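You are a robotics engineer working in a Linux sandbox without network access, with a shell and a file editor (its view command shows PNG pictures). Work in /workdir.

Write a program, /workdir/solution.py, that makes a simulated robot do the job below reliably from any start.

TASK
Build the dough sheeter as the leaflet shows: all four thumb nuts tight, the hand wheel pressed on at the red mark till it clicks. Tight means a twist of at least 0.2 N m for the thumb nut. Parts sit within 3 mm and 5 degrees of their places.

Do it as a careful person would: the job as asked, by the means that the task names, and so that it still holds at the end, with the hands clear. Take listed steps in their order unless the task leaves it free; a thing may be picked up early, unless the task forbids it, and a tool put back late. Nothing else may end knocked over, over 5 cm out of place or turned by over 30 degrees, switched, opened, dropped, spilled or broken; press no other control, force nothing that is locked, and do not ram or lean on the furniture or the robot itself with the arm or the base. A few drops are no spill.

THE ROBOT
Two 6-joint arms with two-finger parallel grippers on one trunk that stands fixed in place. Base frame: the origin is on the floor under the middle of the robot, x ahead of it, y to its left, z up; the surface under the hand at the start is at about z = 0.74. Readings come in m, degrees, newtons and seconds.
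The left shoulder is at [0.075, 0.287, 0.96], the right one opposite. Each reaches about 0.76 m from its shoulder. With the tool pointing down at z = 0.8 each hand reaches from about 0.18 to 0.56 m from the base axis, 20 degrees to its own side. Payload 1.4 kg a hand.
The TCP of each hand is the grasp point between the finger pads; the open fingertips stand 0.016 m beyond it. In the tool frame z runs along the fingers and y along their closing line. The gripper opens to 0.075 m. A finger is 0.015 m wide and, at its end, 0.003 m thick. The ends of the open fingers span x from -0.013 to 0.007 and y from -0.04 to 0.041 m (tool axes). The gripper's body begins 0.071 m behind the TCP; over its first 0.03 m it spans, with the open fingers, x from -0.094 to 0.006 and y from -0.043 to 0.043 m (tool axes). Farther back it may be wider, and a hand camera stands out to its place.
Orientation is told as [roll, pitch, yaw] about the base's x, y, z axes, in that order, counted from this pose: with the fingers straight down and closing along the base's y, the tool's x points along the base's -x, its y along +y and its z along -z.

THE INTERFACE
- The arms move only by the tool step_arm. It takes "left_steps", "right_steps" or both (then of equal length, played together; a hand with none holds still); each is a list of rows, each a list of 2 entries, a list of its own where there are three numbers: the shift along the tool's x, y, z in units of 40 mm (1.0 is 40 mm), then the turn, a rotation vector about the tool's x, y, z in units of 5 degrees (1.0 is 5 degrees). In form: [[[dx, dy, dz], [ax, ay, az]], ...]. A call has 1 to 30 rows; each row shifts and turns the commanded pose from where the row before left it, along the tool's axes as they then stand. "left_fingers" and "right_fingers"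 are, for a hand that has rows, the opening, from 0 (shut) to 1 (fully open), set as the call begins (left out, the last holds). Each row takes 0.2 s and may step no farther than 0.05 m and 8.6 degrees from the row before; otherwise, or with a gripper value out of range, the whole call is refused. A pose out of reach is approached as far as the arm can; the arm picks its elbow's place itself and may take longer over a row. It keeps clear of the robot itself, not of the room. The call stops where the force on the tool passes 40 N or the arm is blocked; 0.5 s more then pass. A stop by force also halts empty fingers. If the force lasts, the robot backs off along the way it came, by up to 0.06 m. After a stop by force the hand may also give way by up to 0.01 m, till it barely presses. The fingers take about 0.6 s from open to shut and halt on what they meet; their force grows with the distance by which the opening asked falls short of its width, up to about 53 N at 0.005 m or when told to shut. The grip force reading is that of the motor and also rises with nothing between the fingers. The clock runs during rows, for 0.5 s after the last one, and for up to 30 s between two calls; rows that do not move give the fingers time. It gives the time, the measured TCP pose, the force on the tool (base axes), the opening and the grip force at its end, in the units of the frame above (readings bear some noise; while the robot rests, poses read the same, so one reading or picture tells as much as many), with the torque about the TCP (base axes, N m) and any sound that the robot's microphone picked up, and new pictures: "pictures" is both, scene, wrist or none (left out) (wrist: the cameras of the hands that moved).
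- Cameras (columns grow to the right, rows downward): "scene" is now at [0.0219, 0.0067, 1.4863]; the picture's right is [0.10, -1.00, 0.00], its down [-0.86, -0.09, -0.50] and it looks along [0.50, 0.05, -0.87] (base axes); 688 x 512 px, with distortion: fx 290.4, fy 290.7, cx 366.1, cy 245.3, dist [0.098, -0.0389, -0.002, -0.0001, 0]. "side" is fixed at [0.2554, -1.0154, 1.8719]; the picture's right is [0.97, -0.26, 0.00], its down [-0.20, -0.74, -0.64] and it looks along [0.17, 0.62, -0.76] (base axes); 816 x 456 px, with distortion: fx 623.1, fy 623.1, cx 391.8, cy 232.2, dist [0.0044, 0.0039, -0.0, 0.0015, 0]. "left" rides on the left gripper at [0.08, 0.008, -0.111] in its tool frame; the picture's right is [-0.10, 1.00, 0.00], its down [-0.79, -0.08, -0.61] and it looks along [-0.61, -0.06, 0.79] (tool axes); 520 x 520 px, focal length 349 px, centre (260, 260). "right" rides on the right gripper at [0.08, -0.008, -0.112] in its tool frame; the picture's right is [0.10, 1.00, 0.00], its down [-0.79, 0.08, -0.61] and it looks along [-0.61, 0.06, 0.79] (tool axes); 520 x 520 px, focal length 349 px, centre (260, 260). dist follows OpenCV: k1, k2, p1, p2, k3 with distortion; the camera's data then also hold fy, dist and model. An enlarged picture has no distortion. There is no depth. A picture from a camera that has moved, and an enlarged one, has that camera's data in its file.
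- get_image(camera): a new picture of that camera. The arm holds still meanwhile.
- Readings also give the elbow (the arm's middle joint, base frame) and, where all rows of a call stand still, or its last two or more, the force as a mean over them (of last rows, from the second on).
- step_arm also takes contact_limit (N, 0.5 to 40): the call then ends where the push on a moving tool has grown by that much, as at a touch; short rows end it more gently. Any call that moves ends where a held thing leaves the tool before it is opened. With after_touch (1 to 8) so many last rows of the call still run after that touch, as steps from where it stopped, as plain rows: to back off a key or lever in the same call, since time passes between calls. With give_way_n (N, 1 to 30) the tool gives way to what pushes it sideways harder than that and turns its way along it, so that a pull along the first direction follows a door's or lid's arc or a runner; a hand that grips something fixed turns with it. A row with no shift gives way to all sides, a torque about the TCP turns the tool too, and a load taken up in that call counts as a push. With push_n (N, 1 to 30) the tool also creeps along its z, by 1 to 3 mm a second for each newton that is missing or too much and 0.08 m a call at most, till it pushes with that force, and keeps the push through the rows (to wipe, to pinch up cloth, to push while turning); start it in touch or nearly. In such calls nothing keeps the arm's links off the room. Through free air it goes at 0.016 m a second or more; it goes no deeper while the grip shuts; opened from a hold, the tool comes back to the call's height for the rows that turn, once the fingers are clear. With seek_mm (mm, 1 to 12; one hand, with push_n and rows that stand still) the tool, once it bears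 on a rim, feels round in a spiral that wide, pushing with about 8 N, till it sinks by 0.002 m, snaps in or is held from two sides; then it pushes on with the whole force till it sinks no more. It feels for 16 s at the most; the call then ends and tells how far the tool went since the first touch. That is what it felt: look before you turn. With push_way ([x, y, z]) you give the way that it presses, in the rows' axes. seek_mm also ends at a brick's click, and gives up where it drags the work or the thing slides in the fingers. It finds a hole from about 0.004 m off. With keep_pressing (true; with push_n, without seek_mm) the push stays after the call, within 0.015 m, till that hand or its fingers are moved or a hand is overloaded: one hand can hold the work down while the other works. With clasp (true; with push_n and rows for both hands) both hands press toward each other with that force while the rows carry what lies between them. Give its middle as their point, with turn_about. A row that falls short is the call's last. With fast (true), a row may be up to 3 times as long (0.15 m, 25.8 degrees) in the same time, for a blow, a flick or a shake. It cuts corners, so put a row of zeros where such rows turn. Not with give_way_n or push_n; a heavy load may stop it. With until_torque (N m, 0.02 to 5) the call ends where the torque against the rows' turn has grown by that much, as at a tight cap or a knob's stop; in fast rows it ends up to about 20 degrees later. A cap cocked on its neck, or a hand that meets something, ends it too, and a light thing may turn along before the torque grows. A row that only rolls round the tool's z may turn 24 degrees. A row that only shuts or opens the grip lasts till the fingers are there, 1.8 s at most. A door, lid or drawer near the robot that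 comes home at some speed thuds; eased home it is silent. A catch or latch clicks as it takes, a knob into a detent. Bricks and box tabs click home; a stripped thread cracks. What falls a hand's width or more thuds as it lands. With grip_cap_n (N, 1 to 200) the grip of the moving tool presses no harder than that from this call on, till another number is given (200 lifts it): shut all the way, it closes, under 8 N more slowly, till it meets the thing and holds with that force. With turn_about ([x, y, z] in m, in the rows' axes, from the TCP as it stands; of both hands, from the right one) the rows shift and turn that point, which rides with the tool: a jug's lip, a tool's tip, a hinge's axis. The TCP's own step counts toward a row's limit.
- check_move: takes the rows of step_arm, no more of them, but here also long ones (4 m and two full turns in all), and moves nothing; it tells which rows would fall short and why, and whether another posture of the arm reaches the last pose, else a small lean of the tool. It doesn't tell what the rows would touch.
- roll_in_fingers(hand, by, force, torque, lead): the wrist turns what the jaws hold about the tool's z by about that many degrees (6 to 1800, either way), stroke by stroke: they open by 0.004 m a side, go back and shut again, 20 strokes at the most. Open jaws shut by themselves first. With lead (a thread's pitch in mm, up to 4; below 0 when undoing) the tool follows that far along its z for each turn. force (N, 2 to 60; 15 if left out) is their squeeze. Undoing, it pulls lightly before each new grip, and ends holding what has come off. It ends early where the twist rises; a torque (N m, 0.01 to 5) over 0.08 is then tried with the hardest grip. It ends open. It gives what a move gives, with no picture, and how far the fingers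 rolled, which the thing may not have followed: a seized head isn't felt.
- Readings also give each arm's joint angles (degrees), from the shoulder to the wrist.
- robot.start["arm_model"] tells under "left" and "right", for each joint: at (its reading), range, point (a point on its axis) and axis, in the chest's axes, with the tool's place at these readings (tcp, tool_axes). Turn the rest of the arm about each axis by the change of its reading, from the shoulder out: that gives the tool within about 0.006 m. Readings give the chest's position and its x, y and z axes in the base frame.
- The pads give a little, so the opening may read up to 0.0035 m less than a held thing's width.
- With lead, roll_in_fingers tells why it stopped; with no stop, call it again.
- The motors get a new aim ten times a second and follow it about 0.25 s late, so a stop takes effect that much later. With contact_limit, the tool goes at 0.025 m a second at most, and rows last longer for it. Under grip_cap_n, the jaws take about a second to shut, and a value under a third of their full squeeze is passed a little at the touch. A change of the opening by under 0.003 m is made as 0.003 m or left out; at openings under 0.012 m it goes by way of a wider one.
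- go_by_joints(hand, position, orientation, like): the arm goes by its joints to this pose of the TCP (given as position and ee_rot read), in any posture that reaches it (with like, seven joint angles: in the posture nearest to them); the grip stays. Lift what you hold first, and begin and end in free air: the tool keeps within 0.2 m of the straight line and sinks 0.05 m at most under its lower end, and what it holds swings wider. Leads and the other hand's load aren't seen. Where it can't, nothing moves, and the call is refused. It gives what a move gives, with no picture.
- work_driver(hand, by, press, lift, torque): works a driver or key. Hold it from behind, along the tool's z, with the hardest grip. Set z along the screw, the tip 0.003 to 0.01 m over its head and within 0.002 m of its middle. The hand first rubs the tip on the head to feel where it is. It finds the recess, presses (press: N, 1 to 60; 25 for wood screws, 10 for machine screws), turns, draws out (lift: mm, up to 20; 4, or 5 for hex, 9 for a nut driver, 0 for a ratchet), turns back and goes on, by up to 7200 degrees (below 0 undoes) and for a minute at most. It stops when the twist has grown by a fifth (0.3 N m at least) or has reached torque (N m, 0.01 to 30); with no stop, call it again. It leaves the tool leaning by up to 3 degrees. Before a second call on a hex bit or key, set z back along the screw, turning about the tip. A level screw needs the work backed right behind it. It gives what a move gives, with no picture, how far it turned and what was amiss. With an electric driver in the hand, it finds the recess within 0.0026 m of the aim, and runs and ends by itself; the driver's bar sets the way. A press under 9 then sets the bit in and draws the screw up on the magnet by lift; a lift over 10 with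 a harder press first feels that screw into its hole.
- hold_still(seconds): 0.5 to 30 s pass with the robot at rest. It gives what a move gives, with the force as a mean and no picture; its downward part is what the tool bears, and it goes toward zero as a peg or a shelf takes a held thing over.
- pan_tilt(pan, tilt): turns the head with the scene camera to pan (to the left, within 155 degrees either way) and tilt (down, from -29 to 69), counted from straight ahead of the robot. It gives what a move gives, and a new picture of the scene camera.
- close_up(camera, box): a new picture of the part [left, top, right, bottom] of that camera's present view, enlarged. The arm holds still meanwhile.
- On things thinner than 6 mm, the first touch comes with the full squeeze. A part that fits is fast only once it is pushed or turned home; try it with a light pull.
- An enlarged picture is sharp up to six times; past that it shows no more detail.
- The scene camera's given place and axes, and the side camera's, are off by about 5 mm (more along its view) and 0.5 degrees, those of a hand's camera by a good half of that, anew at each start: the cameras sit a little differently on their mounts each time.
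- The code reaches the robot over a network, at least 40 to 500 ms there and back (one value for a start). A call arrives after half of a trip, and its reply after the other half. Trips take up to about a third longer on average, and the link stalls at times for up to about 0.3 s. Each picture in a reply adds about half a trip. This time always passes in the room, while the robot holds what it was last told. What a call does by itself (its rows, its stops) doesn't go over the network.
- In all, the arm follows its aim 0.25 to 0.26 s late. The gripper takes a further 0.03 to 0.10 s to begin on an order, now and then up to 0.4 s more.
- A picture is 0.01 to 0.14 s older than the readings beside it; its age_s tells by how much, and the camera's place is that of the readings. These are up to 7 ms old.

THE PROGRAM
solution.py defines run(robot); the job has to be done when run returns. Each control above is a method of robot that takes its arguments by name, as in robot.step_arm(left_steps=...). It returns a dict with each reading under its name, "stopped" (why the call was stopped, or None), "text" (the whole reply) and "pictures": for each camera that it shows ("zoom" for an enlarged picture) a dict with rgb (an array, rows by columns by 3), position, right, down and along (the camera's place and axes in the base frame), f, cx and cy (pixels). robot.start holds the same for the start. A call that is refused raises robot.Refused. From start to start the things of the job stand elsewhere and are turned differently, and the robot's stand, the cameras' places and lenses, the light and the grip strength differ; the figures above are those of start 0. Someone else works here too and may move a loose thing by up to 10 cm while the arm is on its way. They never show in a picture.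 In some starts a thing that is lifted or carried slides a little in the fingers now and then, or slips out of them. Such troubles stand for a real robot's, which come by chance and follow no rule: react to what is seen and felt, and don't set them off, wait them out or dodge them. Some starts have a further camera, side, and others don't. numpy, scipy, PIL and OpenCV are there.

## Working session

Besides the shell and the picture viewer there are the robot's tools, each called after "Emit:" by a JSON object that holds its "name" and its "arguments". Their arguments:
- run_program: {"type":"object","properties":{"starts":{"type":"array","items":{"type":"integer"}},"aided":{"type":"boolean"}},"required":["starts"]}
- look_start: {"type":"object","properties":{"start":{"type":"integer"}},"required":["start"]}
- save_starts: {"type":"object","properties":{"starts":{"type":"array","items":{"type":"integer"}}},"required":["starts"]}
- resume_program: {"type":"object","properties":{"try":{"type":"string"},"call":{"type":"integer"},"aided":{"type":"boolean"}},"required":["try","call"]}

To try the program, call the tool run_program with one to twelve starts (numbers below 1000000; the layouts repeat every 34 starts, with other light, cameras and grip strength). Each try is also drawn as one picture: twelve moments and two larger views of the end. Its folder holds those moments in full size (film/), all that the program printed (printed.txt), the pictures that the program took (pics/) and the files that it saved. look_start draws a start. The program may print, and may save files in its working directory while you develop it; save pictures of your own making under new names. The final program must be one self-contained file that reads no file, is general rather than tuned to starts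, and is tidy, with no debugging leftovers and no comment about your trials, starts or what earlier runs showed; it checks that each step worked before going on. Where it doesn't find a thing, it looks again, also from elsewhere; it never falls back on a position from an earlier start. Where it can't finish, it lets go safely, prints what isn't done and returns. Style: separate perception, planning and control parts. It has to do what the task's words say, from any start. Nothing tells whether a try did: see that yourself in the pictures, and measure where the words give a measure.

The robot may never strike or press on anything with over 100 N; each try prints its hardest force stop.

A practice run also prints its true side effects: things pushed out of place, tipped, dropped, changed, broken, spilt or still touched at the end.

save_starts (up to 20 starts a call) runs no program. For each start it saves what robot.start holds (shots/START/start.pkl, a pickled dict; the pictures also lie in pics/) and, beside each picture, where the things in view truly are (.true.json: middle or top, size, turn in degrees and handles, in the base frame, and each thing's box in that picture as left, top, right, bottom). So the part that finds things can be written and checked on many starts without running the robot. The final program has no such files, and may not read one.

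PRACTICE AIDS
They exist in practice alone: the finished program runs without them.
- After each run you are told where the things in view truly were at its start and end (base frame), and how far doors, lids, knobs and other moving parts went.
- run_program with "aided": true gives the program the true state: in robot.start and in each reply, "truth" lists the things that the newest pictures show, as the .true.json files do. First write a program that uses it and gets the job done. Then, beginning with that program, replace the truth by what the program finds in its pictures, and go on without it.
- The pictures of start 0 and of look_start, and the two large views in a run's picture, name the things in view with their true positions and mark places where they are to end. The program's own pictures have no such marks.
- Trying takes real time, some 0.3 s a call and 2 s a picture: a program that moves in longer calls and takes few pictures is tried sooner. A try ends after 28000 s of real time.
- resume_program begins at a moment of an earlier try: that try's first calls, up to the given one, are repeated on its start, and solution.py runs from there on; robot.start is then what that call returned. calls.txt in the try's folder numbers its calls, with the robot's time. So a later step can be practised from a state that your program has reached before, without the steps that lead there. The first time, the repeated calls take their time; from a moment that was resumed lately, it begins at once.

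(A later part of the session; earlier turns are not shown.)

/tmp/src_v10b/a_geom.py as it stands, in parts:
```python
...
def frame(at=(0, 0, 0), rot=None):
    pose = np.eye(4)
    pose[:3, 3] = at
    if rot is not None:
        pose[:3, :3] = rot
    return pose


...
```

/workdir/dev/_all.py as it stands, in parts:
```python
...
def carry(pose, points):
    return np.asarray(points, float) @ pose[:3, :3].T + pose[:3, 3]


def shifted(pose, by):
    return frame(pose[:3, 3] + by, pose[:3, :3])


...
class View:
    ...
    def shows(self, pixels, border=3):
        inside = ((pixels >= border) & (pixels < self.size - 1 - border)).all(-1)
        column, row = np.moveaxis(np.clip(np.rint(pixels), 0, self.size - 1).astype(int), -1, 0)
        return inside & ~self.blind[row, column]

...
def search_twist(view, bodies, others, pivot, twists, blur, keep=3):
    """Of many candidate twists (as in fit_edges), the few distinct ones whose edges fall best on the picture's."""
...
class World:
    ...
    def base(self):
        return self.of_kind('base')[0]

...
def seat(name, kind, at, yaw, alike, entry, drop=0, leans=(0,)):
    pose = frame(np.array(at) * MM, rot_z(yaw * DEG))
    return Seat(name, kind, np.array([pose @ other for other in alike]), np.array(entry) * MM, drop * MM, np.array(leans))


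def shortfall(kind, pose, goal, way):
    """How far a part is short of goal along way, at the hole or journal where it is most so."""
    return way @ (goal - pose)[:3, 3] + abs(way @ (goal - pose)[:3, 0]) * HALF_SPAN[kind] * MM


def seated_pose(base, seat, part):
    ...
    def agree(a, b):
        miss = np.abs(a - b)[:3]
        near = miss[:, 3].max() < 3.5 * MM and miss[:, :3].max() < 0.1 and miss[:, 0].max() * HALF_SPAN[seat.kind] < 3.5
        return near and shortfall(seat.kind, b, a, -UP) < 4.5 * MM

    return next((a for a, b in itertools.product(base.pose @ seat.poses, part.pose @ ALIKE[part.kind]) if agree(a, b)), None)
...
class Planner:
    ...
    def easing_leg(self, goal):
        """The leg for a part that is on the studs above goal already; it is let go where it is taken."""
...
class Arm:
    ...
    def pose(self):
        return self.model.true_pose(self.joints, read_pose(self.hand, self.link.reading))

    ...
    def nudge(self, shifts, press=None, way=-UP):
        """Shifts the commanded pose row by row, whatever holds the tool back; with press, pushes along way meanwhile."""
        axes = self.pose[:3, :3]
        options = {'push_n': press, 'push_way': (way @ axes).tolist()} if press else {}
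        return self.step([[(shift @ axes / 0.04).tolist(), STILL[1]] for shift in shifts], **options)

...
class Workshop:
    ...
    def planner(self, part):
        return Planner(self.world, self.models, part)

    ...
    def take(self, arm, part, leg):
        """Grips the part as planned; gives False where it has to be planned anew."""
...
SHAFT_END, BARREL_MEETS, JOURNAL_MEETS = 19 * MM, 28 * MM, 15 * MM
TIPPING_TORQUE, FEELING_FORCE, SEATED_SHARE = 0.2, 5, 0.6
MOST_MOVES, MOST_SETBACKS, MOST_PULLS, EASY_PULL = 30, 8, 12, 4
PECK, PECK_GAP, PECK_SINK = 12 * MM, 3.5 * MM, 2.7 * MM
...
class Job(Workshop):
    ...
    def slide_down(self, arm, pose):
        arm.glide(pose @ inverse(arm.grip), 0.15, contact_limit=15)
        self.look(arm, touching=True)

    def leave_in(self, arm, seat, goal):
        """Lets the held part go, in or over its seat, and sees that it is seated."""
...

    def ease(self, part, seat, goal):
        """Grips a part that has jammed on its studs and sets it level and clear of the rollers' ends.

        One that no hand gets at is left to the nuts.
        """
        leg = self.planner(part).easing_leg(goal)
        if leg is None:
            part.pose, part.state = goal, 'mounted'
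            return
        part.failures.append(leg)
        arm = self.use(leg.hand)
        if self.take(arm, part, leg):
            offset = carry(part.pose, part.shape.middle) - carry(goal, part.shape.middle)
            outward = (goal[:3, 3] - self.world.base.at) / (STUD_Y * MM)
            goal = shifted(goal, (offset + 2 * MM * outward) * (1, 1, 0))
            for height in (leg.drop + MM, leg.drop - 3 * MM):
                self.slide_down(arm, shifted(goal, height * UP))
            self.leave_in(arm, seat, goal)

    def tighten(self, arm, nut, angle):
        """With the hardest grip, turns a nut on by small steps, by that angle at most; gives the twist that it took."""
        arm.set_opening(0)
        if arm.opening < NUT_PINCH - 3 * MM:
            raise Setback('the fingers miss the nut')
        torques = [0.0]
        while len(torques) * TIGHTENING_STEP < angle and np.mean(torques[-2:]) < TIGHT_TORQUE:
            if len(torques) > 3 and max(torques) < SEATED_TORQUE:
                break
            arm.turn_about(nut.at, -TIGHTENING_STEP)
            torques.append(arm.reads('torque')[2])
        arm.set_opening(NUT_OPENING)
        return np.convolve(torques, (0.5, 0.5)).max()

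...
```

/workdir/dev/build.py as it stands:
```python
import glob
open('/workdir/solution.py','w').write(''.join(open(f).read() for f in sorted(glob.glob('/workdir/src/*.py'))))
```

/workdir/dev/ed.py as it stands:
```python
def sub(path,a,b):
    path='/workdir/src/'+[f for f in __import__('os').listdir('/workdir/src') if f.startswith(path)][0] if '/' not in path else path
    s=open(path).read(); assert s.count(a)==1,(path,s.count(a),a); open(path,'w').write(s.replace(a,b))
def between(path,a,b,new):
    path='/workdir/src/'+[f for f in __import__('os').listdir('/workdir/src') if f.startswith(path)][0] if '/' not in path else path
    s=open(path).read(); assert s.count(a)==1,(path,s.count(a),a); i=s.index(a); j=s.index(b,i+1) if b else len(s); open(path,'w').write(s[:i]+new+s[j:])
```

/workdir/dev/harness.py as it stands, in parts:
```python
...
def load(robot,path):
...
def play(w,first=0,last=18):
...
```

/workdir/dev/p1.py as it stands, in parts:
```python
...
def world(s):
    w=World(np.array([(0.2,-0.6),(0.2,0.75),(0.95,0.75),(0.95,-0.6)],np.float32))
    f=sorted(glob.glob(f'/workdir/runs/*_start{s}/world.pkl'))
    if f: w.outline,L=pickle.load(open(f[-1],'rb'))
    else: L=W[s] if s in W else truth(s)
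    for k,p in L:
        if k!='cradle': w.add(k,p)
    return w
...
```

```bash
cd /workdir; sed -n 325,359p runs/041_start34/log.txt | cut -c1-200
```

```text
  look60 r ok2 tool[-1.1 0.6 -1.9][-0.2 0.1 0.2] grip0.88[-0.0 -0.1 -0.5][-0.1 1.0 -0.0] EST-TRUE[4.2 -12.9 -0.7] ray[-0.08 0.91 -0.41] tilt5 B0.84 low: 
  #217 411s(2) r n5 [503.7 16.3 826.5] [6.8 -40.5 83.7] F [4 2 -2] T [0.00 -0.03 0.00] w57.0 g54   
     glide [-0.2 1.0 -6.9][4.6 1.3 -0.5] left [-0.4 0.1 0.4][0.1 0.2 0.2]
     head [0.0 -0.1 0.0][-0.0 -0.1 0.1] free [0.4 -0.1 -0.6] along 0.7 share 0.81 hand B0.78 c3.0
  look61 r ok2 tool[-0.2 0.1 -0.2][-0.1 -0.0 0.1] grip0.84[-0.0 -0.0 0.1][0.0 -0.0 0.0] EST-TRUE[4.2 -12.3 1.2] ray[-0.08 0.94 -0.33] tilt3 B0.84 low: 
     head [-0.0 -0.1 -0.0][-0.0 -0.1 0.1] free [0.4 -0.1 -0.5] along 0.6 share 0.81 hand B0.82 c3.1
  look62 r ok2 tool[-0.0 -0.0 -0.0][-0.0 0.0 0.0] grip0.84[0.0 0.0 -0.0][0.0 -0.0 0.0] EST-TRUE[4.2 -12.3 0.2] ray[-0.08 0.94 -0.33] tilt3 B0.84 low: 
     head [0.0 -0.2 0.0][-0.0 -0.1 0.1] free [0.4 -0.2 -0.5] along 0.7 share 0.80 hand B0.79 c3.1
  look63 r ok2 tool[0.1 -0.1 -0.0][-0.0 0.0 -0.0] grip0.84[0.0 -0.0 -0.0][0.0 0.0 -0.0] EST-TRUE[4.3 -12.5 0.1] ray[-0.08 0.94 -0.33] tilt3 B0.84 low: 
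  #224 419s(2) r n4 [504.2 16.5 821.8] [6.7 -40.9 84.0] F [3 0 4] T [-0.21 0.05 0.01] w57.0 g53 contact_limit=15  
     glide [-0.3 0.2 -9.0][0.1 0.2 0.2] left [-0.9 -0.0 -4.4][-0.3 0.3 -0.1]
     head [0.1 -0.1 0.1][-0.0 -0.1 0.1] free [0.4 -0.0 -0.5] along 0.6 share 0.78 hand B0.79 c3.2
  look64 r ok2 tool[0.4 0.2 0.7][0.1 -0.1 -0.0] grip0.83[0.0 -0.0 -0.0][-0.0 0.6 0.0] EST-TRUE[4.2 -12.0 0.2] ray[-0.09 0.94 -0.33] tilt3 B0.85 low: 
PECK_AROUND right  
  #227 422s(2) r n1 [503.8 16.7 822.7] [6.9 -40.8 84.0] F [-3 -2 -1] T [0.00 -0.01 0.02] w57.0 g53   
     glide [0.0 0.0 3.5][0.0 0.0 0.0] left [0.4 -0.2 2.6][0.1 -0.2 -0.1]
  #228 424s(1) r n1 [504.0 16.3 823.6] [7.0 -40.7 83.9] F [-2 -1 -0] T [0.00 -0.01 -0.01] w57.0 g53   
     glide [0.4 -0.2 2.6][0.1 -0.2 -0.1] left [0.2 0.2 1.7][0.2 -0.2 -0.1]
  #229 425s(1) r n1 [504.1 15.3 825.1] [6.8 -40.9 83.9] F [2 0 -0] T [-0.01 0.03 -0.04] w57.0 g53   
     glide [0.2 0.2 1.7][0.2 -0.2 -0.1] left [0.2 1.1 0.2][-0.0 -0.1 0.0]
  #230 426s(1) r n1 [504.6 17.1 826.3] [6.5 -41.0 84.2] F [-1 -1 -1] T [0.01 0.01 -0.02] w57.0 g53   
     glide [0.2 1.1 0.2][-0.0 -0.1 0.0] left [-0.4 -0.7 -1.0][-0.1 0.2 -0.1]
  #231 427s(1) r n1 [503.8 16.8 824.4] [6.6 -41.0 84.1] F [1 -0 -0] T [-0.03 0.01 0.03] w57.0 g52   
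     glide [-0.4 -0.7 -1.0][-0.1 0.2 -0.1] left [0.4 -0.3 0.9][-0.1 0.1 -0.0]
  #232 429s(2) r n6 [502.2 19.6 820.4] [7.0 -41.7 83.9] F [2 -2 10] T [-0.21 0.05 0.13] w57.0 g53   
  #233 432s(3) r n6 [503.2 15.2 818.9] [6.7 -41.8 84.1] F [-0 -0 4] T [-0.22 0.03 -0.02] w57.0 g53   
  #234 433s(1) r n1 [502.8 16.3 818.0] [6.9 -41.6 83.8] F [1 -0 5] T [-0.24 0.05 0.08] w57.0 g53 contact_limit=15  
     glide [0.1 0.2 -2.2][-0.7 0.4 -0.1] left [0.5 -0.8 -1.3][-0.5 0.2 0.1]
     head [-1.6 -0.2 -1.1][-0.2 0.2 0.2] free [0.8 -0.1 -1.1] along 1.3 share 0.83 hand B0.80 c3.3
  look65 r ok2 tool[-1.0 0.1 -0.1][-0.0 0.2 0.0] grip0.41[0.0 -0.1 -0.1][0.1 0.6 -0.0] EST-TRUE[2.9 -12.0 -0.6] ray[-0.09 0.95 -0.31] tilt5 B0.85 low: boa0.41
  #237 436s(3) r n1 [502.6 14.8 813.8] [7.2 -40.9 83.5] F [3 1 0] T [0.01 0.01 0.00] w65.8 g0 f=65.5  
  #238 439s(1) r n7 [503.1 14.0 860.8] [7.4 -40.7 83.3] F [0 0 0] T [0.02 0.03 -0.03] w65.8 g0   
     glide [0.0 0.0 50.0][0.0 0.0 0.0] left [-0.4 0.0 3.1][0.1 -0.1 0.1]
  look66 r ok1 tool[0.8 -0.4 -0.9][-0.0 0.0 -0.1] EST-TRUE[2.2 -12.3 -4.0] ray[-0.08 0.83 -0.55] tilt4 last0.60 B0.76 low: 
CHECKPOINT 4 call 239
```

```bash
cd /workdir/dev; cat > e43.py <<'E'
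from ed import *
sub('j_',"SEATED_SHARE = 0.2, 5, 0.6","SEATED_SHARE = 0.2, 5, 0.68")
sub('j_',"MOST_MOVES, MOST_SETBACKS, MOST_PULLS, EASY_PULL = 30, 8, 12, 4","MOST_MOVES, MOST_SETBACKS, MOST_EASINGS, MOST_PULLS, EASY_PULL = 30, 8, 5, 12, 4")
between('j_','''    def ease(self''','''    def tighten(self''','''    def ease(self, part, seat, goal):
        """Grips a part that has jammed on its studs, sets it level and presses it down, outward past the rollers' ends.

        One that no hand gets at, or that will not give, is left to the nuts.
        """
        leg = self.planner(part).easing_leg(goal)
        if leg is None or len(part.failures) >= MOST_EASINGS:
            part.pose, part.state = goal, 'mounted'
            return
        part.failures.append(leg)
        arm = self.use(leg.hand)
        if self.take(arm, part, leg):
            offset = carry(part.pose, part.shape.middle) - carry(goal, part.shape.middle)
            self.slide_down(arm, shifted(goal, np.r_[offset[:2], leg.drop + MM]))
            outward = self.world.base.pose[:3, 1] * np.sign(seat.poses[0, 1, 3])
            arm.nudge(np.outer([0] * 6 + [-1.5 * MM] * 4, UP), FEELING_FORCE if outward.any() else None, outward)
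            self.leave_in(arm, seat, goal)

''')
sub('g_','''        return near and shortfall(seat.kind, b, a, -UP) < 4.5 * MM
''','''        return near and shortfall(seat.kind, b, a, -UP) < 4.5 * MM and ((b - a)[2, 3] < 2.2 * MM or seat.kind in ROLLERS)
''')
E
python3 e43.py; cd ..; grep -E "CHECKPOINT (5|7|9|10) " runs/041_start{35,37,44}/log.txt
cat > solution.py <<'F'
import sys
sys.path.insert(0,'/workdir/dev')
from harness import *
def run(robot):
    s=os.getcwd().split('start')[-1].split('/')[0]
    w=load(robot,'/workdir/runs/041_start%s/ck_5.pkl'%s)
    play(w,5,11)
F
```

```text
runs/041_start35/log.txt:CHECKPOINT 5 call 275
runs/041_start35/log.txt:CHECKPOINT 7 call 371
runs/041_start35/log.txt:CHECKPOINT 9 call 451
runs/041_start35/log.txt:CHECKPOINT 10 call 510
runs/041_start37/log.txt:CHECKPOINT 5 call 462
runs/041_start37/log.txt:CHECKPOINT 7 call 599
runs/041_start37/log.txt:CHECKPOINT 9 call 690
runs/041_start37/log.txt:CHECKPOINT 10 call 772
runs/041_start44/log.txt:CHECKPOINT 5 call 227
runs/041_start44/log.txt:CHECKPOINT 7 call 317
runs/041_start44/log.txt:CHECKPOINT 9 call 388
runs/041_start44/log.txt:CHECKPOINT 10 call 445
```

Emit:
{"name": "resume_program", "arguments": {"try": "041_start35", "call": 275, "aided": true}}

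```text
start 35: the program ran to its end; ended at 950 s after 326 calls; force stops 0; side effects: none; picture: runs/043_start35/film.png
truly, at the start (base frame, m): sheeter base middle [0.45, 0.12, 0.804], turned -90.0 degrees; bearing block middle [0.31, -0.035, 0.758], turned -28.0 degrees; bearing block middle [0.428, -0.349, 0.758], turned 9.0 degrees; bearing block middle [0.348, -0.217, 0.758], turned 101.0 degrees; bearing block middle [0.484, -0.049, 0.758], turned -85.0 degrees; gap spacer middle [0.479, -0.108, 0.744], turned -71.0 degrees; clamp bar middle [0.464, -0.194, 0.748], turned -64.0 degrees; dough board middle [0.604, 0.2, 0.749], turned -98.0 degrees; gap spacer middle [0.526, -0.323, 0.744], turned -53.0 degrees; clamp bar middle [0.354, -0.342, 0.748], turned 61.0 degrees; dough board middle [0.602, -0.063, 0.749], turned -86.0 degrees; plain roller middle [0.475, 0.441, 0.766], turned -88.0 degrees; drive roller middle [0.492, 0.364, 0.766], turned -88.0 degrees; roller guard middle [0.498, 0.59, 0.754], turned 156.0 degrees; thumb nut middle [0.327, 0.288, 0.747], turned -71.0 degrees; thumb nut middle [0.32, 0.095, 0.747], turned 163.0 degrees
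truly, at the end (base frame, m): sheeter base middle [0.45, 0.12, 0.804], turned -90.0 degrees; bearing block middle [0.45, 0.226, 0.77], turned 90.0 degrees; bearing block middle [0.45, 0.015, 0.814], turned 90.0 degrees; bearing block middle [0.45, 0.015, 0.77], turned 90.0 degrees; bearing block middle [0.449, 0.226, 0.814], turned -90.0 degrees; gap spacer middle [0.45, 0.225, 0.792], turned -90.0 degrees; clamp bar middle [0.45, 0.225, 0.84], turned -89.0 degrees; dough board middle [0.506, 0.12, 0.801], turned -90.0 degrees; gap spacer middle [0.45, 0.015, 0.792], turned -90.0 degrees; clamp bar middle [0.354, -0.342, 0.748], turned 61.0 degrees; dough board middle [0.394, 0.12, 0.801], turned -90.0 degrees; plain roller middle [0.451, 0.122, 0.78], turned -180.0 degrees; drive roller middle [0.449, 0.106, 0.824], turned -180.0 degrees; roller guard middle [0.498, 0.59, 0.754], turned 156.0 degrees; thumb nut middle [0.327, 0.288, 0.747], turned -71.0 degrees; thumb nut middle [0.32, 0.095, 0.747], turned 163.0 degrees
gap spacer away from the red mark: the part is not seen in its seat
gap spacer away from the red mark: the part is not seen in its seat
upper bearing block away from the red mark: the part is not seen in its seat
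ALL DONE
calls 601 real 665 s
```

```bash
cd /workdir; awk '/^EASE/{p=1} p{print} /^(SETBACK|CHECKPOINT)/{p=0}' runs/043_start35/log.txt | grep -A8 -E "f=0.0" | cut -c1-190; grep -A14 -m1 "push_n=5" <(sed -n '/COMPLETE drive/,$p' runs/043_start35/log.txt) | cut -c1-190
```

```text
  #342 556s(1) l n1 [436.0 222.3 821.5] [-7.7 -20.8 2.0] F [-1 1 0] T [0.02 -0.01 0.07] w23.2 g51 f=0.0  
  #343 559s(4) l n9 [436.3 219.0 822.9] [-1.1 -21.8 -0.3] F [-1 -0 3] T [-0.06 -0.05 -0.01] w23.2 g50 contact_limit=15  
     glide [-0.1 -1.9 1.0][6.6 -0.6 -0.1] left [-0.6 0.3 -0.4][0.1 0.3 0.3]
  look95 l ok1 tool[0.2 0.2 0.0][-0.0 -0.0 0.0] grip0.75[-0.4 0.2 0.1][-0.0 0.1 0.1] EST-TRUE[5.8 0.1 0.2] ray[0.80 -0.03 -0.60] B0.87 low: 
  #345 562s(6) l n10 [436.9 224.7 820.8] [-4.1 -21.7 1.1] F [-2 -2 11] T [-0.18 -0.11 0.02] w23.2 g51 push_n=5  
  #346 563s(1) l n1 [436.4 228.1 817.8] [-3.4 -21.3 0.4] F [-1 -2 2] T [-0.07 0.04 0.02] w32.3 g1 f=31.7  
  #347 565s(2) l n7 [435.3 232.3 865.1] [-1.3 -21.4 -0.4] F [0 -0 0] T [-0.01 -0.02 0.03] w31.9 g0   
     glide [0.0 0.0 50.0][0.0 0.0 0.0] left [1.3 -4.2 3.0][-2.0 0.0 0.2]
  look96 l ok1 tool[-0.2 -1.2 -0.4][-0.1 0.1 -0.2] EST-TRUE[5.8 0.1 -11.0] ray[0.65 -0.09 -0.76] tilt7 last0.41 B0.81 low: spa0.41
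--
  #366 603s(2) l n1 [432.7 221.9 825.5] [-8.9 -33.9 3.9] F [-0 0 -1] T [0.01 0.02 -0.01] w23.2 g51 f=0.0  
  #367 606s(5) l n9 [432.6 218.3 826.7] [-1.3 -35.0 0.3] F [1 1 2] T [0.00 -0.02 -0.03] w23.2 g51 contact_limit=15  
     glide [-0.2 -1.9 0.9][7.0 -0.7 0.0] left [-0.3 0.6 -0.4][0.4 0.2 -0.2]
  look100 l ok1 tool[0.1 0.3 0.0][-0.0 0.0 0.1] grip0.69[-0.5 0.1 -0.1][-0.1 -0.0 -0.0] EST-TRUE[5.3 -0.1 0.6] ray[0.91 -0.03 -0.42] B0.82 low: 
  #369 609s(6) l n10 [433.7 224.4 822.0] [-4.7 -35.0 1.7] F [-0 -5 -0] T [-0.04 0.00 0.04] w23.2 g50 push_n=5  
   MOVED gap spacer [450 225 800] -> [450 225 792] yaw -90.0 -90.0 tilt 0
  #370 610s(2) l n1 [434.1 230.5 821.4] [-2.5 -35.2 0.9] F [-0 -2 2] T [-0.07 0.02 -0.04] w31.9 g0 f=31.7  
  #371 612s(2) l n7 [432.7 233.5 869.0] [-1.3 -35.0 0.2] F [0 -1 -1] T [-0.01 -0.01 0.04] w31.9 g0   
     glide [0.0 0.0 50.0][0.0 0.0 0.0] left [1.5 -2.9 2.7][-1.0 -0.2 0.1]
--
  #441 741s(1) l n1 [432.1 220.9 835.0] [-2.0 -3.6 -0.6] F [-0 -0 1] T [-0.04 -0.07 -0.02] w23.6 g51 f=0.0  
  #442 742s(3) l n4 [431.6 219.7 835.0] [-1.0 -3.8 -0.8] F [-3 0 0] T [-0.02 -0.02 0.00] w23.6 g51 contact_limit=15  
     glide [-0.1 -0.9 0.7][1.4 -0.4 0.0] left [0.3 0.1 0.7][0.4 -0.2 0.2]
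  look125 l ok1 tool[-0.0 0.1 0.1][-0.1 -0.0 0.0] grip0.72[-0.3 -0.1 0.3][-0.0 0.0 0.0] EST-TRUE[4.3 -0.2 -0.5] ray[0.61 -0.04 -0.79] tilt1 B0.89 low: 
  #444 745s(6) l n10 [432.4 224.7 832.4] [-2.3 -3.9 -0.2] F [2 -6 8] T [0.57 -0.12 -0.08] w23.6 g51 push_n=5  
   MOVED bearing block [450 225 818] -> [449 226 814] yaw -90.0 -90.0 tilt 0
  #445 746s(2) l n1 [431.6 227.7 829.0] [-1.8 -3.7 -0.1] F [-2 -1 -1] T [0.04 0.03 -0.02] w31.9 g1 f=32.1  
  #446 748s(3) l n7 [432.0 229.7 877.2] [-1.1 -3.7 -0.4] F [0 0 -0] T [-0.04 -0.01 -0.02] w31.5 g0   
     glide [0.0 0.0 50.0][0.0 0.0 0.0] left [-0.2 -2.0 2.0][-0.7 -0.0 0.3]
  #550 862s(6) l n10 [446.9 104.5 835.3] [3.2 -1.9 -90.6] F [-1 5 -3] T [-0.17 -0.01 -0.05] w39.5 g51 push_n=5  
  #551 865s(6) l n10 [448.2 115.5 832.9] [3.5 -4.2 -90.5] F [1 -4 0] T [0.19 0.00 0.05] w39.5 g50 push_n=5  
  #552 866s(2) l n1 [447.6 113.6 832.8] [3.3 -4.1 -90.7] F [-2 1 -4] T [-0.02 0.00 -0.01] w39.5 g51   
  #553 867s(2) l n1 [447.5 110.0 832.8] [3.2 -4.1 -90.7] F [-1 1 -5] T [-0.05 0.00 0.00] w39.5 g51   
  #554 868s(2) l n1 [448.2 111.2 834.6] [3.3 -3.8 -90.7] F [-3 0 0] T [-0.01 -0.01 -0.01] w48.3 g0 f=48.0  
  #555 870s(1) l n7 [447.7 111.3 883.1] [3.1 -3.6 -90.7] F [1 -0 -1] T [-0.01 -0.02 0.00] w48.3 g0   
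     glide [0.0 0.0 50.0][0.0 0.0 0.0] left [0.5 0.3 1.6][-0.2 -0.2 0.0]
  look158 l ok1 tool[0.6 0.4 0.3][-0.2 -0.0 0.3] focus0.93[-0.7 0.1 0.8][0.5 0.0 -0.1] EST-TRUE[5.8 -0.0 0.7] ray[-0.03 -0.52 -0.85] tilt90 B0.93 low: 
CHECKPOINT 10 call 556
COMPLETE clamp bar away from the red mark
  #557 881s(6) l n30 [73.5 499.7 1003.0] [-0.3 -1.6 84.8] F [-0 -0 -1] T [0.04 -0.01 -0.02] w48.3 g0   
  #558 882s(1) l n1 [69.2 497.5 1003.9] [-0.4 -1.5 87.1] F [1 1 1] T [-0.04 0.00 0.02] w48.3 g0   
TAKE right clamp[470 -194 740] cost4.1 drop0 final0 grasp[-1 0 20][0.00 0.00 -1.00]
  #559 887s(4) r n22 [466.2 -198.1 833.1] [-2.0 3.0 26.3] F [-2 0 1] T [0.01 0.02 0.02] w37.6 g0 f=38.0  
  look159 r ok1 tool[-0.1 0.5 -0.2][0.1 -0.0 0.0] focus0.94[-0.2 -0.2 -0.0][-0.0 -0.0 0.0] EST-TRUE[6.3 -0.7 -0.0] ray[0.33 0.23 -0.91] B0.90 low: 
```

```bash
cd /workdir; cp -r src /tmp/src_v11; python3 dev/build.py; cp solution.py /tmp/final_v11.py; wc -l solution.py; sed -n 1,40p solution.py; python3 - <<'E'
import ast,re,collections
s=open('/workdir/solution.py').read(); t=ast.parse(s)
names=collections.Counter(re.findall(r'[A-Za-z_]\w*',s))
defs=set()
for n in ast.walk(t):
    if isinstance(n,(ast.FunctionDef,ast.ClassDef)): defs.add(n.name)
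    if isinstance(n,ast.Name) and isinstance(n.ctx,ast.Store): defs.add(n.id)
    if isinstance(n,(ast.Import,ast.ImportFrom)):
        for a in n.names: defs.add(a.asname or a.name)
print('used once:',[d for d in defs if names[d]<2])
print('long',[i+1 for i,l in enumerate(s.split('\n')) if len(l)>150])
print(re.findall(r'.*(?:open\(|pickle|truth|/workdir|print\().*',s))
E
```

```text
2872 solution.py
import collections
import copy
import functools
import itertools

import cv2
import numpy as np
from scipy.linalg import block_diag
from scipy.spatial.transform import Rotation

MM = 0.001
DEG = np.pi / 180
TABLE_Z = 0.74
SIDE = {'left': 1, 'right': -1}
TOOL_DOWN = np.diag([-1.0, 1.0, -1.0])
UP = np.array([0.0, 0.0, 1.0])


# ======================================================================================
# Geometry
# ======================================================================================

def rot_x(angle):
    return turns_about(0, angle)


def rot_y(angle):
    return turns_about(1, angle)


def rot_z(angle):
    return turns_about(2, angle)


def rot_of(vector):
    return cv2.Rodrigues(np.array(vector, float))[0]


def vector_of(rot):
    return Rotation.from_matrix(rot).as_rotvec()
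used once: []
long [1124]
["                print(f'{seat.name}: {setback}')", "                print(f'taking the hands clear: {setback}')", '        print(setback)', "    print('Not done: ' + ', '.join(seat.name for seat in undone) if undone else 'The sheeter is built.')"]
```

```bash
cd /workdir; cmp solution.py /tmp/final_v11.py && echo same; head -30 solution.py; sed -n 1120,1128p solution.py; cat dev/build.py
```

```text
same
import collections
import copy
import functools
import itertools

import cv2
import numpy as np
from scipy.linalg import block_diag
from scipy.spatial.transform import Rotation

MM = 0.001
DEG = np.pi / 180
TABLE_Z = 0.74
SIDE = {'left': 1, 'right': -1}
TOOL_DOWN = np.diag([-1.0, 1.0, -1.0])
UP = np.array([0.0, 0.0, 1.0])


# ======================================================================================
# Geometry
# ======================================================================================

def rot_x(angle):
    return turns_about(0, angle)


def rot_y(angle):
    return turns_about(1, angle)


            if guess.eye is not None:
                middle = self.middle(guess.pose)
                slides = np.outer(np.arange(-60, 61, 3) * MM, np.r_[unit(middle - guess.eye), 0, 0, 0])
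                for view in self.views_of(guess.pose, [other for other in self.surveys if other.eye is not guess.eye]):
                    starts += [shifted(guess.pose, twist[:3]) for twist in search_twist(view, [(self.shape, guess.pose)], (), frame(middle), slides, 4, 1)]
            for pose in self.distinct(starts, 3, 8 * DEG):
                results.append(self.weighed(self.fitted(pose, self.views_of(pose, self.surveys), self.known), guess.eye, self.surveys))
        self.guesses = self.best_of(results, 10)

import glob
open('/workdir/solution.py','w').write(''.join(open(f).read() for f in sorted(glob.glob('/workdir/src/*.py'))))
```

```bash
cd /workdir; head -12 src/a_geom.py; grep -n "starts += \[shifted" src/*.py; awk 'length>150 {print FILENAME": "FNR": "length}' src/*.py; grep -n "^# " solution.py
```

```text
import collections
import copy
import functools
import itertools

import cv2
import numpy as np
from scipy.linalg import block_diag
from scipy.spatial.transform import Rotation

MM = 0.001
DEG = np.pi / 180
src/ee_hunt.py:151:                    starts += [shifted(guess.pose, twist[:3]) for twist in search_twist(view, [(self.shape, guess.pose)], (), frame(middle), slides, 4, 1)]
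src/ee_hunt.py: 151: 155
19:# ======================================================================================
20:# Geometry
21:# ======================================================================================
281:# ======================================================================================
282:# The kit: shapes (long side along x, foot at z = 0) and places on the base
283:# ======================================================================================
386:# The poses in which a part looks and serves the same.
392:# The ways in which a part can lie on the table: how many quarter turns each is from upright, and the part's rotation then.
420:# ======================================================================================
421:# The robot: arm kinematics and the shape of a hand
422:# ======================================================================================
513:# The finger on the tool's +y side with the grip shut (mm): its outer and its inner outline as the hand camera sees them.
558:# ======================================================================================
559:# Perception: fitting shapes to the edges in a picture
560:# ======================================================================================
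783:# ======================================================================================
784:# Perception: finding the parts on the table with the head camera
785:# ======================================================================================
787:# Colours as logarithms relative to the table's: brightness, red over green, blue over green; then their spreads.
976:# ======================================================================================
977:# Perception: finding a part that may lie anywhere and any way up
978:# ======================================================================================
998:# A guess at a part's pose: how well the pictures bear it out in all and from each place, and whence it was first seen.
1138:# ======================================================================================
1139:# Perception: keeping track of the hands and the parts
1140:# ======================================================================================
1509:# ======================================================================================
1510:# Planning: free space, grasps, and the way of a part to its seat
1511:# ======================================================================================
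1605:# A grasp: the tool's pose in the part's frame, the width between the pads, a cost, and whether it is firm enough to mount by.
1653:# Where the pads can bear on a part that lies askew: the closing axis, the width, and the middles' x, y and z (mm).
1685:# A seat: the poses on the base that a part may end in, the way (base axes) to where it waits before it goes in,
1686:# how far above the seat it may be let go, to slide down the studs, and by which angles it may lean then.
1747:# One leg of a part's way: a hand takes it by a grasp and brings it to goal, its seat or else a spot on the table.
1960:# A stroke for screwing: the hand, the tool's pose on the nut at its start, the angle by which it then turns clockwise,
1961:# and the angle per row at which the open fingers go back without brushing the nut.
1982:# A pull: the shut fingers are set down behind an edge of a part or on its top, with the tool at start, pressed down
1983:# with a force and drawn along way; the part is then expected at goal.
2092:# ======================================================================================
2093:# Control: moving an arm to true poses
2094:# ======================================================================================
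2220:# ======================================================================================
2221:# Control: the moves that all steps have in common
2222:# ======================================================================================
2515:# ======================================================================================
2516:# The job
2517:# ======================================================================================
```

```bash
cd /workdir; cat src/j_steps.py
```

```text
# ======================================================================================
# The job
# ======================================================================================

SEATED_TORQUE, LEAST_TORQUE, TIGHT_TORQUE, TIGHTENING_STEP = 0.13, 0.25, 0.4, 5 * DEG
SHAFT_END, BARREL_MEETS, JOURNAL_MEETS = 19 * MM, 28 * MM, 15 * MM
TIPPING_TORQUE, FEELING_FORCE, SEATED_SHARE = 0.2, 5, 0.68
MOST_MOVES, MOST_SETBACKS, MOST_EASINGS, MOST_PULLS, EASY_PULL = 30, 8, 5, 12, 4
PECK, PECK_GAP, PECK_SINK = 12 * MM, 3.5 * MM, 2.7 * MM
PECK_SPOTS = [[(0, 0)] + [(1.8 * MM, a) for a in (0, 180, 60, 240, 120, 300)],
              [(3.3 * MM, a) for a in (0, 180, 30, 210, 150, 330, 60, 240, 120, 300, 90, 270)],
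              [(1.6 * MM, a) for a in (30, 210, 150, 330, 90, 270)]]


class Job(Workshop):
    """The steps of the leaflet, and what is done when one of them goes wrong."""

    def peck_around(self, arm, way, spots):
        """From where the held part has met something, tries the tool at spots across way; tells if it went in."""
        met = arm.pose
        arm.settle(shifted(met, -PECK_GAP * way), 0.8 * MM, 6)
        for k, spot in enumerate(spots):
            aside = spot - arm.pose[:3, 3]
            arm.nudge([-PECK / 2 * way * (k > 0)] * 2 + [aside - (aside @ way) * way] + [PECK / 3 * way] * 3)
            if (arm.pose - met)[:3, 3] @ way > PECK_SINK:
                return True
        arm.nudge([-PECK / 2 * way] * 2)
        return False

    def work_in(self, arm, goal, way, meets, stop):
        """Brings the held part along way till it is short of goal by stop; its counterpart begins short of goal by meets.

        Gives the goal, put right across way by where the part has gone in.
        """
        def found_goal():
            miss = (arm.pose @ arm.grip - goal)[:3, 3]
            return shifted(goal, miss - (miss @ way) * way)

        kind = arm.part.kind
        for spots in PECK_SPOTS:
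            self.align(arm, shifted(goal, -(meets + 4 * MM) * way))
            for attempt in range(3):
                arm.glide(shifted(found_goal() if attempt else goal, -stop * way) @ inverse(arm.grip), 0.15, contact_limit=15)
                view, pose = self.look(arm, touching=True), arm.pose @ arm.grip
                short = shortfall(kind, pose, goal, way)
                if short <= (meets + stop) / 2:
                    return goal if kind in ROLLERS else found_goal()
                ray = unit((pose - view.pose)[:3, 3])
                deeper = np.clip(short - meets + 0.5 * MM, -2 * MM, 2 * MM) / max(ray @ way, 0.6)
                middle, across = (arm.pose - pose + goal)[:3, 3] - deeper * ray, unit(ray - (ray @ way) * way)
                around = [middle + radius * rot_of(angle * DEG * way) @ across for radius, angle in spots]
                if attempt == 2 or not self.peck_around(arm, way, around):
                    break
            arm.settle(shifted(arm.pose, -PECK * way), 3 * MM)
        raise Setback('the part does not go in')

    def pass_blocks(self, arm, goal):
        """Lowers the held roller's barrel in between the blocks; gives the goal, moved away from a block that bore an end."""
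        for _ in range(4):
            self.align(arm, shifted(goal, (BARREL_MEETS + 4 * MM) * UP))
            idle = np.array(arm.reads('torque'))
            self.slide_down(arm, shifted(goal, (BARREL_MEETS - 11 * MM) * UP))
            tipping = (arm.reads('torque') - idle) @ np.cross(goal[:3, 0], UP) / TIPPING_TORQUE
            if abs(tipping) < 1 and shortfall(arm.part.kind, arm.pose @ arm.grip, goal, -UP) < BARREL_MEETS - 5.5 * MM:
                return goal
            goal = goal @ frame((-1.5 * MM * np.clip(2 * tipping, -1, 1), 0, 0))
            arm.settle(shifted(arm.pose, PECK * UP), 3 * MM)
        raise Setback('the roller does not go in between the blocks')

    def lower_onto(self, arm, seat, leg):
        """Lowers the held part onto its studs or pins, or between the blocks and into their notches."""
        top = self.world.base.at[2] + (PIN_TOP if seat.kind == 'board' else STUD_TOP) * MM
        meets = BARREL_MEETS if seat.kind in ROLLERS else top - leg.goal[2, 3] + STUD_X * MM * abs(leg.goal[2, 1]) * (seat.kind == 'guard')
        self.travel(arm, arm.model.joints_for(shifted(leg.goal, seat.entry) @ inverse(arm.grip))[0])
        if seat.entry[2] > meets + 0.02:
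            self.look(arm)
            arm.glide(shifted(leg.goal, (meets + 8 * MM) * UP) @ inverse(arm.grip))
        heights = [h for h in (meets - 11 * MM, meets - 45 * MM) if h > leg.drop + 4 * MM and seat.kind != 'guard'] + [leg.drop]
        if seat.kind in ROLLERS:
            goal = self.work_in(arm, self.pass_blocks(arm, leg.goal), -UP, JOURNAL_MEETS, leg.drop)
        else:
            goal = self.work_in(arm, leg.goal, -UP, meets, heights[0])
        for height in heights:
            for _ in range(3):
                if shortfall(seat.kind, arm.pose @ arm.grip, goal, -UP) > height + 4 * MM:
                    self.slide_down(arm, shifted(goal, height * UP))
        if seat.kind in ROLLERS:
            self.centre(arm, goal[:3, 0])
        self.leave_in(arm, seat, goal)

    def centre(self, arm, axis):
        """Feels for both blocks with the held roller and leaves it midway, where nothing can catch on its ends."""
        ends = []
        for way in (axis, -axis):
            arm.nudge(np.zeros((10, 3)), FEELING_FORCE, way)
            ends.append(arm.pose[:3, 3] @ axis)
        for _ in range(6):
            miss = np.mean(ends) - arm.pose[:3, 3] @ axis
            if abs(miss) < 0.4 * MM:
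                break
            arm.nudge([miss * axis])

    def slide_down(self, arm, pose):
        arm.glide(pose @ inverse(arm.grip), 0.15, contact_limit=15)
        self.look(arm, touching=True)

    def leave_in(self, arm, seat, goal):
        """Lets the held part go, in or over its seat, and sees that it is seated."""
        part = arm.part
        self.let_go(arm, min(self.world.base.pose @ seat.poses, key=lambda pose: gap_between(pose, goal)[1]), 'mounted')
        self.lift(arm)
        if part.kind in ROLLERS:
            there = self.look(arm, part).shares.get(part, 0) > FOUND_SHARE or self.head_bears_out(part)
        else:
            there = self.look(arm).shares.get(part, 0) > SEATED_SHARE
        seated = seated_pose(self.world.base, seat, part)
        if not there or seated is None:
            part.state = 'lost'
            raise Setback('the part is not seen in its seat')
        if part.kind not in ROLLERS:
            part.pose = seated

    def head_bears_out(self, part):
        """Tells whether the head sees nothing against a part's being where it is thought to be."""
        for arm in self.arms.values():
            self.park(arm)
        view = self.head_view(part.at, 0.21)
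        return not place_camera(view, self.world.standing(), (), HeadEye.DOUBT, part) or view.shares.get(part, 1) > FOUND_SHARE

    def ease(self, part, seat, goal):
        """Grips a part that has jammed on its studs, sets it level and presses it down, outward past the rollers' ends.

        One that no hand gets at, or that will not give, is left to the nuts.
        """
        leg = self.planner(part).easing_leg(goal)
        if leg is None or len(part.failures) >= MOST_EASINGS:
            part.pose, part.state = goal, 'mounted'
            return
        part.failures.append(leg)
        arm = self.use(leg.hand)
        if self.take(arm, part, leg):
            offset = carry(part.pose, part.shape.middle) - carry(goal, part.shape.middle)
            self.slide_down(arm, shifted(goal, np.r_[offset[:2], leg.drop + MM]))
            outward = self.world.base.pose[:3, 1] * np.sign(seat.poses[0, 1, 3])
            arm.nudge(np.outer([0] * 6 + [-1.5 * MM] * 4, UP), FEELING_FORCE if outward.any() else None, outward)
            self.leave_in(arm, seat, goal)

    def tighten(self, arm, nut, angle):
        """With the hardest grip, turns a nut on by small steps, by that angle at most; gives the twist that it took."""
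        arm.set_opening(0)
        if arm.opening < NUT_PINCH - 3 * MM:
            raise Setback('the fingers miss the nut')
        torques = [0.0]
        while len(torques) * TIGHTENING_STEP < angle and np.mean(torques[-2:]) < TIGHT_TORQUE:
            if len(torques) > 3 and max(torques) < SEATED_TORQUE:
                break
            arm.turn_about(nut.at, -TIGHTENING_STEP)
            torques.append(arm.reads('torque')[2])
        arm.set_opening(NUT_OPENING)
        return np.convolve(torques, (0.5, 0.5)).max()

    def screw_down(self, nut, seat):
        """Runs a nut that sits on its stud down with a light grip, stroke by stroke, and tightens it."""
        top = (self.world.base.pose @ seat.poses[0])[:3, 3]
        stroke = plan_stroke(self.planner(nut), top, self.busy)
        if stroke is None:
            raise Setback('no hand can turn the nut')
        arm = self.use(stroke.hand)

        def arc(first, last, shift=np.zeros(3), step=20 * DEG):
            angles = span(first, last, step)
            return np.array([frame(nut.at + shift * k / (len(angles) - 1), rot_z(-a)) @ stroke.start for k, a in enumerate(angles)])

        def start():
            return frame(nut.at) @ stroke.start

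        def come_down():
            self.look(arm)
            arm.glide(start(), 0.2)
            self.look(arm)
            arm.settle(start(), 0.7 * MM, 2)

        self.hover(arm, arc(0, stroke.angle)[-1], (0.025, 0.015), NUT_OPENING)
        self.look(arm)
        self.hover(arm, start(), (0.025, 0.015))
        come_down()
        descent, run, twists = THREAD_PITCH * stroke.angle / (2 * np.pi), top[2] - nut.at[2], []
        seated = run > 0.85 * THREAD_LENGTH
        while run < 1.6 * THREAD_LENGTH:
            if seated and run > 0.7 * THREAD_LENGTH:
                arm.settle(start(), 0.7 * MM, 2)
                twists.append(self.tighten(arm, nut, min(stroke.angle, 50 * DEG)))
                if twists[-1] > 0.85 * TIGHT_TORQUE or sum(twist > LEAST_TORQUE for twist in twists) > 1:
                    nut.pose = frame(top - THREAD_LENGTH * UP, nut.pose[:3, :3])
                    self.lift(arm)
                    return self.look(arm)
                arm.settle(start(), 0.7 * MM, 3)
                if twists[-1] > LEAST_TORQUE:
                    continue
            drift, sink = (arm.pose - start())[:3, 3], np.clip(THREAD_LENGTH - run, 0, descent) * UP
            stopped = arm.twirl(arc(0, stroke.angle, -sink), NUT_PINCH)
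            if stopped or arm.reads('grasp_force') < 5:
                raise Setback(stopped or 'the fingers miss the nut')
            nut.pose, run = shifted(nut.pose, -sink), run + descent
            seated = arm.reads('torque')[2] > SEATED_TORQUE or run > 1.1 * THREAD_LENGTH
            arm.twirl(arc(stroke.angle, 0, -0.4 * drift, stroke.step), NUT_OPENING)
            if gap_between(arm.pose, start())[0] > 5.5 * MM:
                arm.glide(shifted(start(), 0.02 * UP))
                come_down()
        raise Setback('the nut does not get tight')

    def press_on(self, arm, seat, leg):
        """Slides the held wheel onto the shaft and presses till it clicks."""
        entry = self.world.base.pose[:3, :3] @ seat.entry
        way = -unit(entry)
        self.travel(arm, arm.model.joints_for(shifted(leg.goal, entry) @ inverse(arm.grip))[0])
        goal = self.work_in(arm, leg.goal, way, SHAFT_END, 7 * MM)
        self.link.heard = ''
        for _ in range(3):
            arm.glide(goal @ inverse(arm.grip), 0.1)
            pushes = 0
            while pushes < 20 and not self.link.heard:
                pushes += 1
                if arm.nudge([2 * MM * way, 0 * way]):
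                    pushes = 0
                    break
            if pushes:
                arm.nudge([-2 * MM * way] * pushes)
            if self.link.heard:
                break
        else:
            raise Setback('the wheel does not click')
        self.look(arm, touching=True)
        arm.settle(goal @ inverse(arm.grip), 0.7 * MM, 2)
        self.let_go(arm, leg.goal, 'mounted', FINGER_GAP)
        arm.glide(shifted(arm.pose, -0.035 * way))
        self.look(arm)

    def carry_out(self, part, leg, seat):
        """Takes a part and brings it where the leg ends."""
        arm = self.use(leg.hand)
        try:
            if not self.take(arm, part, leg):
                return
            self.pick_up(arm)
            if not leg.final:
                self.put_down(arm, leg.goal)
            elif seat.kind == 'wheel':
                self.press_on(arm, seat, arm.leg)
            else:
                self.lower_onto(arm, seat, arm.leg)
        except Setback:
            if part.state != 'lost':
                part.failures.append(leg)
            raise

    def free(self, part, seat):
        """Draws a part to where a hand can take it, or first moves away a loose part that is in its way."""
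        planner = self.planner(part)
        pull, at_hand = plan_pull(planner), any(np.isfinite(planner.picks(hand, part.pose)[0]).any() for hand in SIDE)
        if at_hand or pull is None or pull.cost > EASY_PULL:
            move = plan_clearing(self.world, self.models, part, seat, -np.inf if at_hand else pull.cost if pull else np.inf)
            if move:
                return self.carry_out(*move, None)
        if pull is None or part.pulls >= MOST_PULLS:
            raise Setback('no hand gets at the part')
        part.pulls += 1
        self.drag(part, pull)

    def advance(self, seat):
        """Brings a part one leg nearer to its seat; one that has fallen goes first."""
        parts = self.world.of_kind(seat.kind, 'loose')
        parts = [part for part in parts if part.askew] or parts
        if not parts:
            raise Setback('the part is not to be seen')
        for part in parts:
            goal = pose_below(self.world.base, seat, part)
            if goal is not None:
                return self.ease(part, seat, goal)
        legs = [(part, leg) for part in parts for leg in [self.planner(part).next_leg(seat)] if leg]
        if legs:
            self.carry_out(*min(legs, key=lambda pair: pair[1].cost), seat)
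        elif any(np.isfinite(self.planner(parts[0]).mounts(hand, seat)[0]).any() for hand in SIDE):
            self.free(min(parts, key=lambda part: min(np.linalg.norm(part.at - arm_root(hand)) for hand in SIDE)), seat)
        else:
            raise Setback('no hand gets at the seat')

    def withdraw(self):
        """Puts back what a hand still holds and takes the hands clear."""
        for arm in self.arms.values():
            if arm.part:
                self.lay_aside(arm)
            elif not self.is_parked(arm):
                if arm.opening > 3 * MM and arm.reads('grasp_force') > 10:
                    arm.set_opening(arm.opening + FINGER_GAP)
                self.lift(arm)
            self.park(arm)

    def complete(self, seat):
        """Does one step of the leaflet, with fresh looks and new tries where it goes wrong; tells if it is done."""
        before, setbacks, upset = self.world.assembly(), 0, False
        for _ in range(MOST_MOVES):
            try:
                if upset:
                    self.withdraw()
                    self.survey(seat if len(self.world.assembly()) == len(before) else None)
                    upset = False
                placed = [part for part in self.world.assembly() if part not in before]
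                if not placed:
                    self.advance(seat)
                    continue
                if seat.kind == 'nut':
                    self.screw_down(placed[0], seat)
                return True
            except TROUBLES as setback:
                print(f'{seat.name}: {setback}')
                setbacks, upset = setbacks + 1, True
                if setbacks > MOST_SETBACKS:
                    break
        return False

    def prepare(self):
        """Finds the base and all parts; what the head does not find is looked for with the hands."""
        self.clear_view()
        self.survey()
        if self.world.unseen():
            self.survey()
        if not self.world.of_kind('base'):
            raise Setback('the base is not to be seen')
        for kind, count in self.world.unseen().items():
            for _ in range(count):
                self.world.add(kind, self.world.base.pose).state = 'lost'
        if self.world.lost():
            self.survey()

    def finish(self):
        """Leaves the hands empty and clear."""
        for _ in range(3):
            try:
                return self.withdraw()
            except TROUBLES as setback:
                print(f'taking the hands clear: {setback}')


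def run(robot):
    job, steps = Job(robot), leaflet_steps()
    undone = list(steps)
    try:
        job.prepare()
        for seat in steps:
            if job.complete(seat):
                undone = [other for other in undone if other is not seat]
            elif seat.kind != 'nut':
                break
    except TROUBLES as setback:
        print(setback)
    job.finish()
    print('Not done: ' + ', '.join(seat.name for seat in undone) if undone else 'The sheeter is built.')
```

```bash
cd /workdir; python3 - <<'E'
p='src/ee_hunt.py'
s=open(p).read()
a="                    starts += [shifted(guess.pose, twist[:3]) for twist in search_twist(view, [(self.shape, guess.pose)], (), frame(middle), slides, 4, 1)]\n"
b="                    twists = search_twist(view, [(self.shape, guess.pose)], (), frame(middle), slides, 4, 1)\n                    starts += [shifted(guess.pose, twist[:3]) for twist in twists]\n"
assert a in s
open(p,'w').write(s.replace(a,b))
p='src/a_geom.py'
s=open(p).read()
doc='''"""Builds the dough sheeter as its leaflet shows.

Perception fits models of the parts and of the fingers to the pictures of the head and hand cameras. Planning chooses a hand and
a grasp for each part, with regrasps on the table where needed. Control steers by the pictures and feels the parts into their seats.
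"""
'''
open(p,'w').write(doc+s)
E
sed -n 140,156p src/ee_hunt.py
python3 dev/build.py; python3 -m py_compile solution.py && cp solution.py /tmp/final_v12.py; rm -rf /tmp/src_v12; cp -r src /tmp/src_v12; python3 -c "
import importlib.util
s=importlib.util.spec_from_file_location('s','solution.py');m=importlib.util.module_from_spec(s);s.loader.exec_module(m);print(m.run)"; nproc
```

```text
        """
        survey, twins = copy.copy(survey), [body for body in self.known if body[0] is self.shape]
        survey.views = [self.without(view, twins, 3) for view in survey.views]
        self.surveys.append(survey)
        results = []
        for guess in self.guesses + self.seen_in(survey):
            starts = [guess.pose]
            if guess.eye is not None:
                middle = self.middle(guess.pose)
                slides = np.outer(np.arange(-60, 61, 3) * MM, np.r_[unit(middle - guess.eye), 0, 0, 0])
                for view in self.views_of(guess.pose, [other for other in self.surveys if other.eye is not guess.eye]):
                    twists = search_twist(view, [(self.shape, guess.pose)], (), frame(middle), slides, 4, 1)
                    starts += [shifted(guess.pose, twist[:3]) for twist in twists]
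            for pose in self.distinct(starts, 3, 8 * DEG):
                results.append(self.weighed(self.fitted(pose, self.views_of(pose, self.surveys), self.known), guess.eye, self.surveys))
        self.guesses = self.best_of(results, 10)

<function run at 0x7fd55d3eb4c0>
2
```

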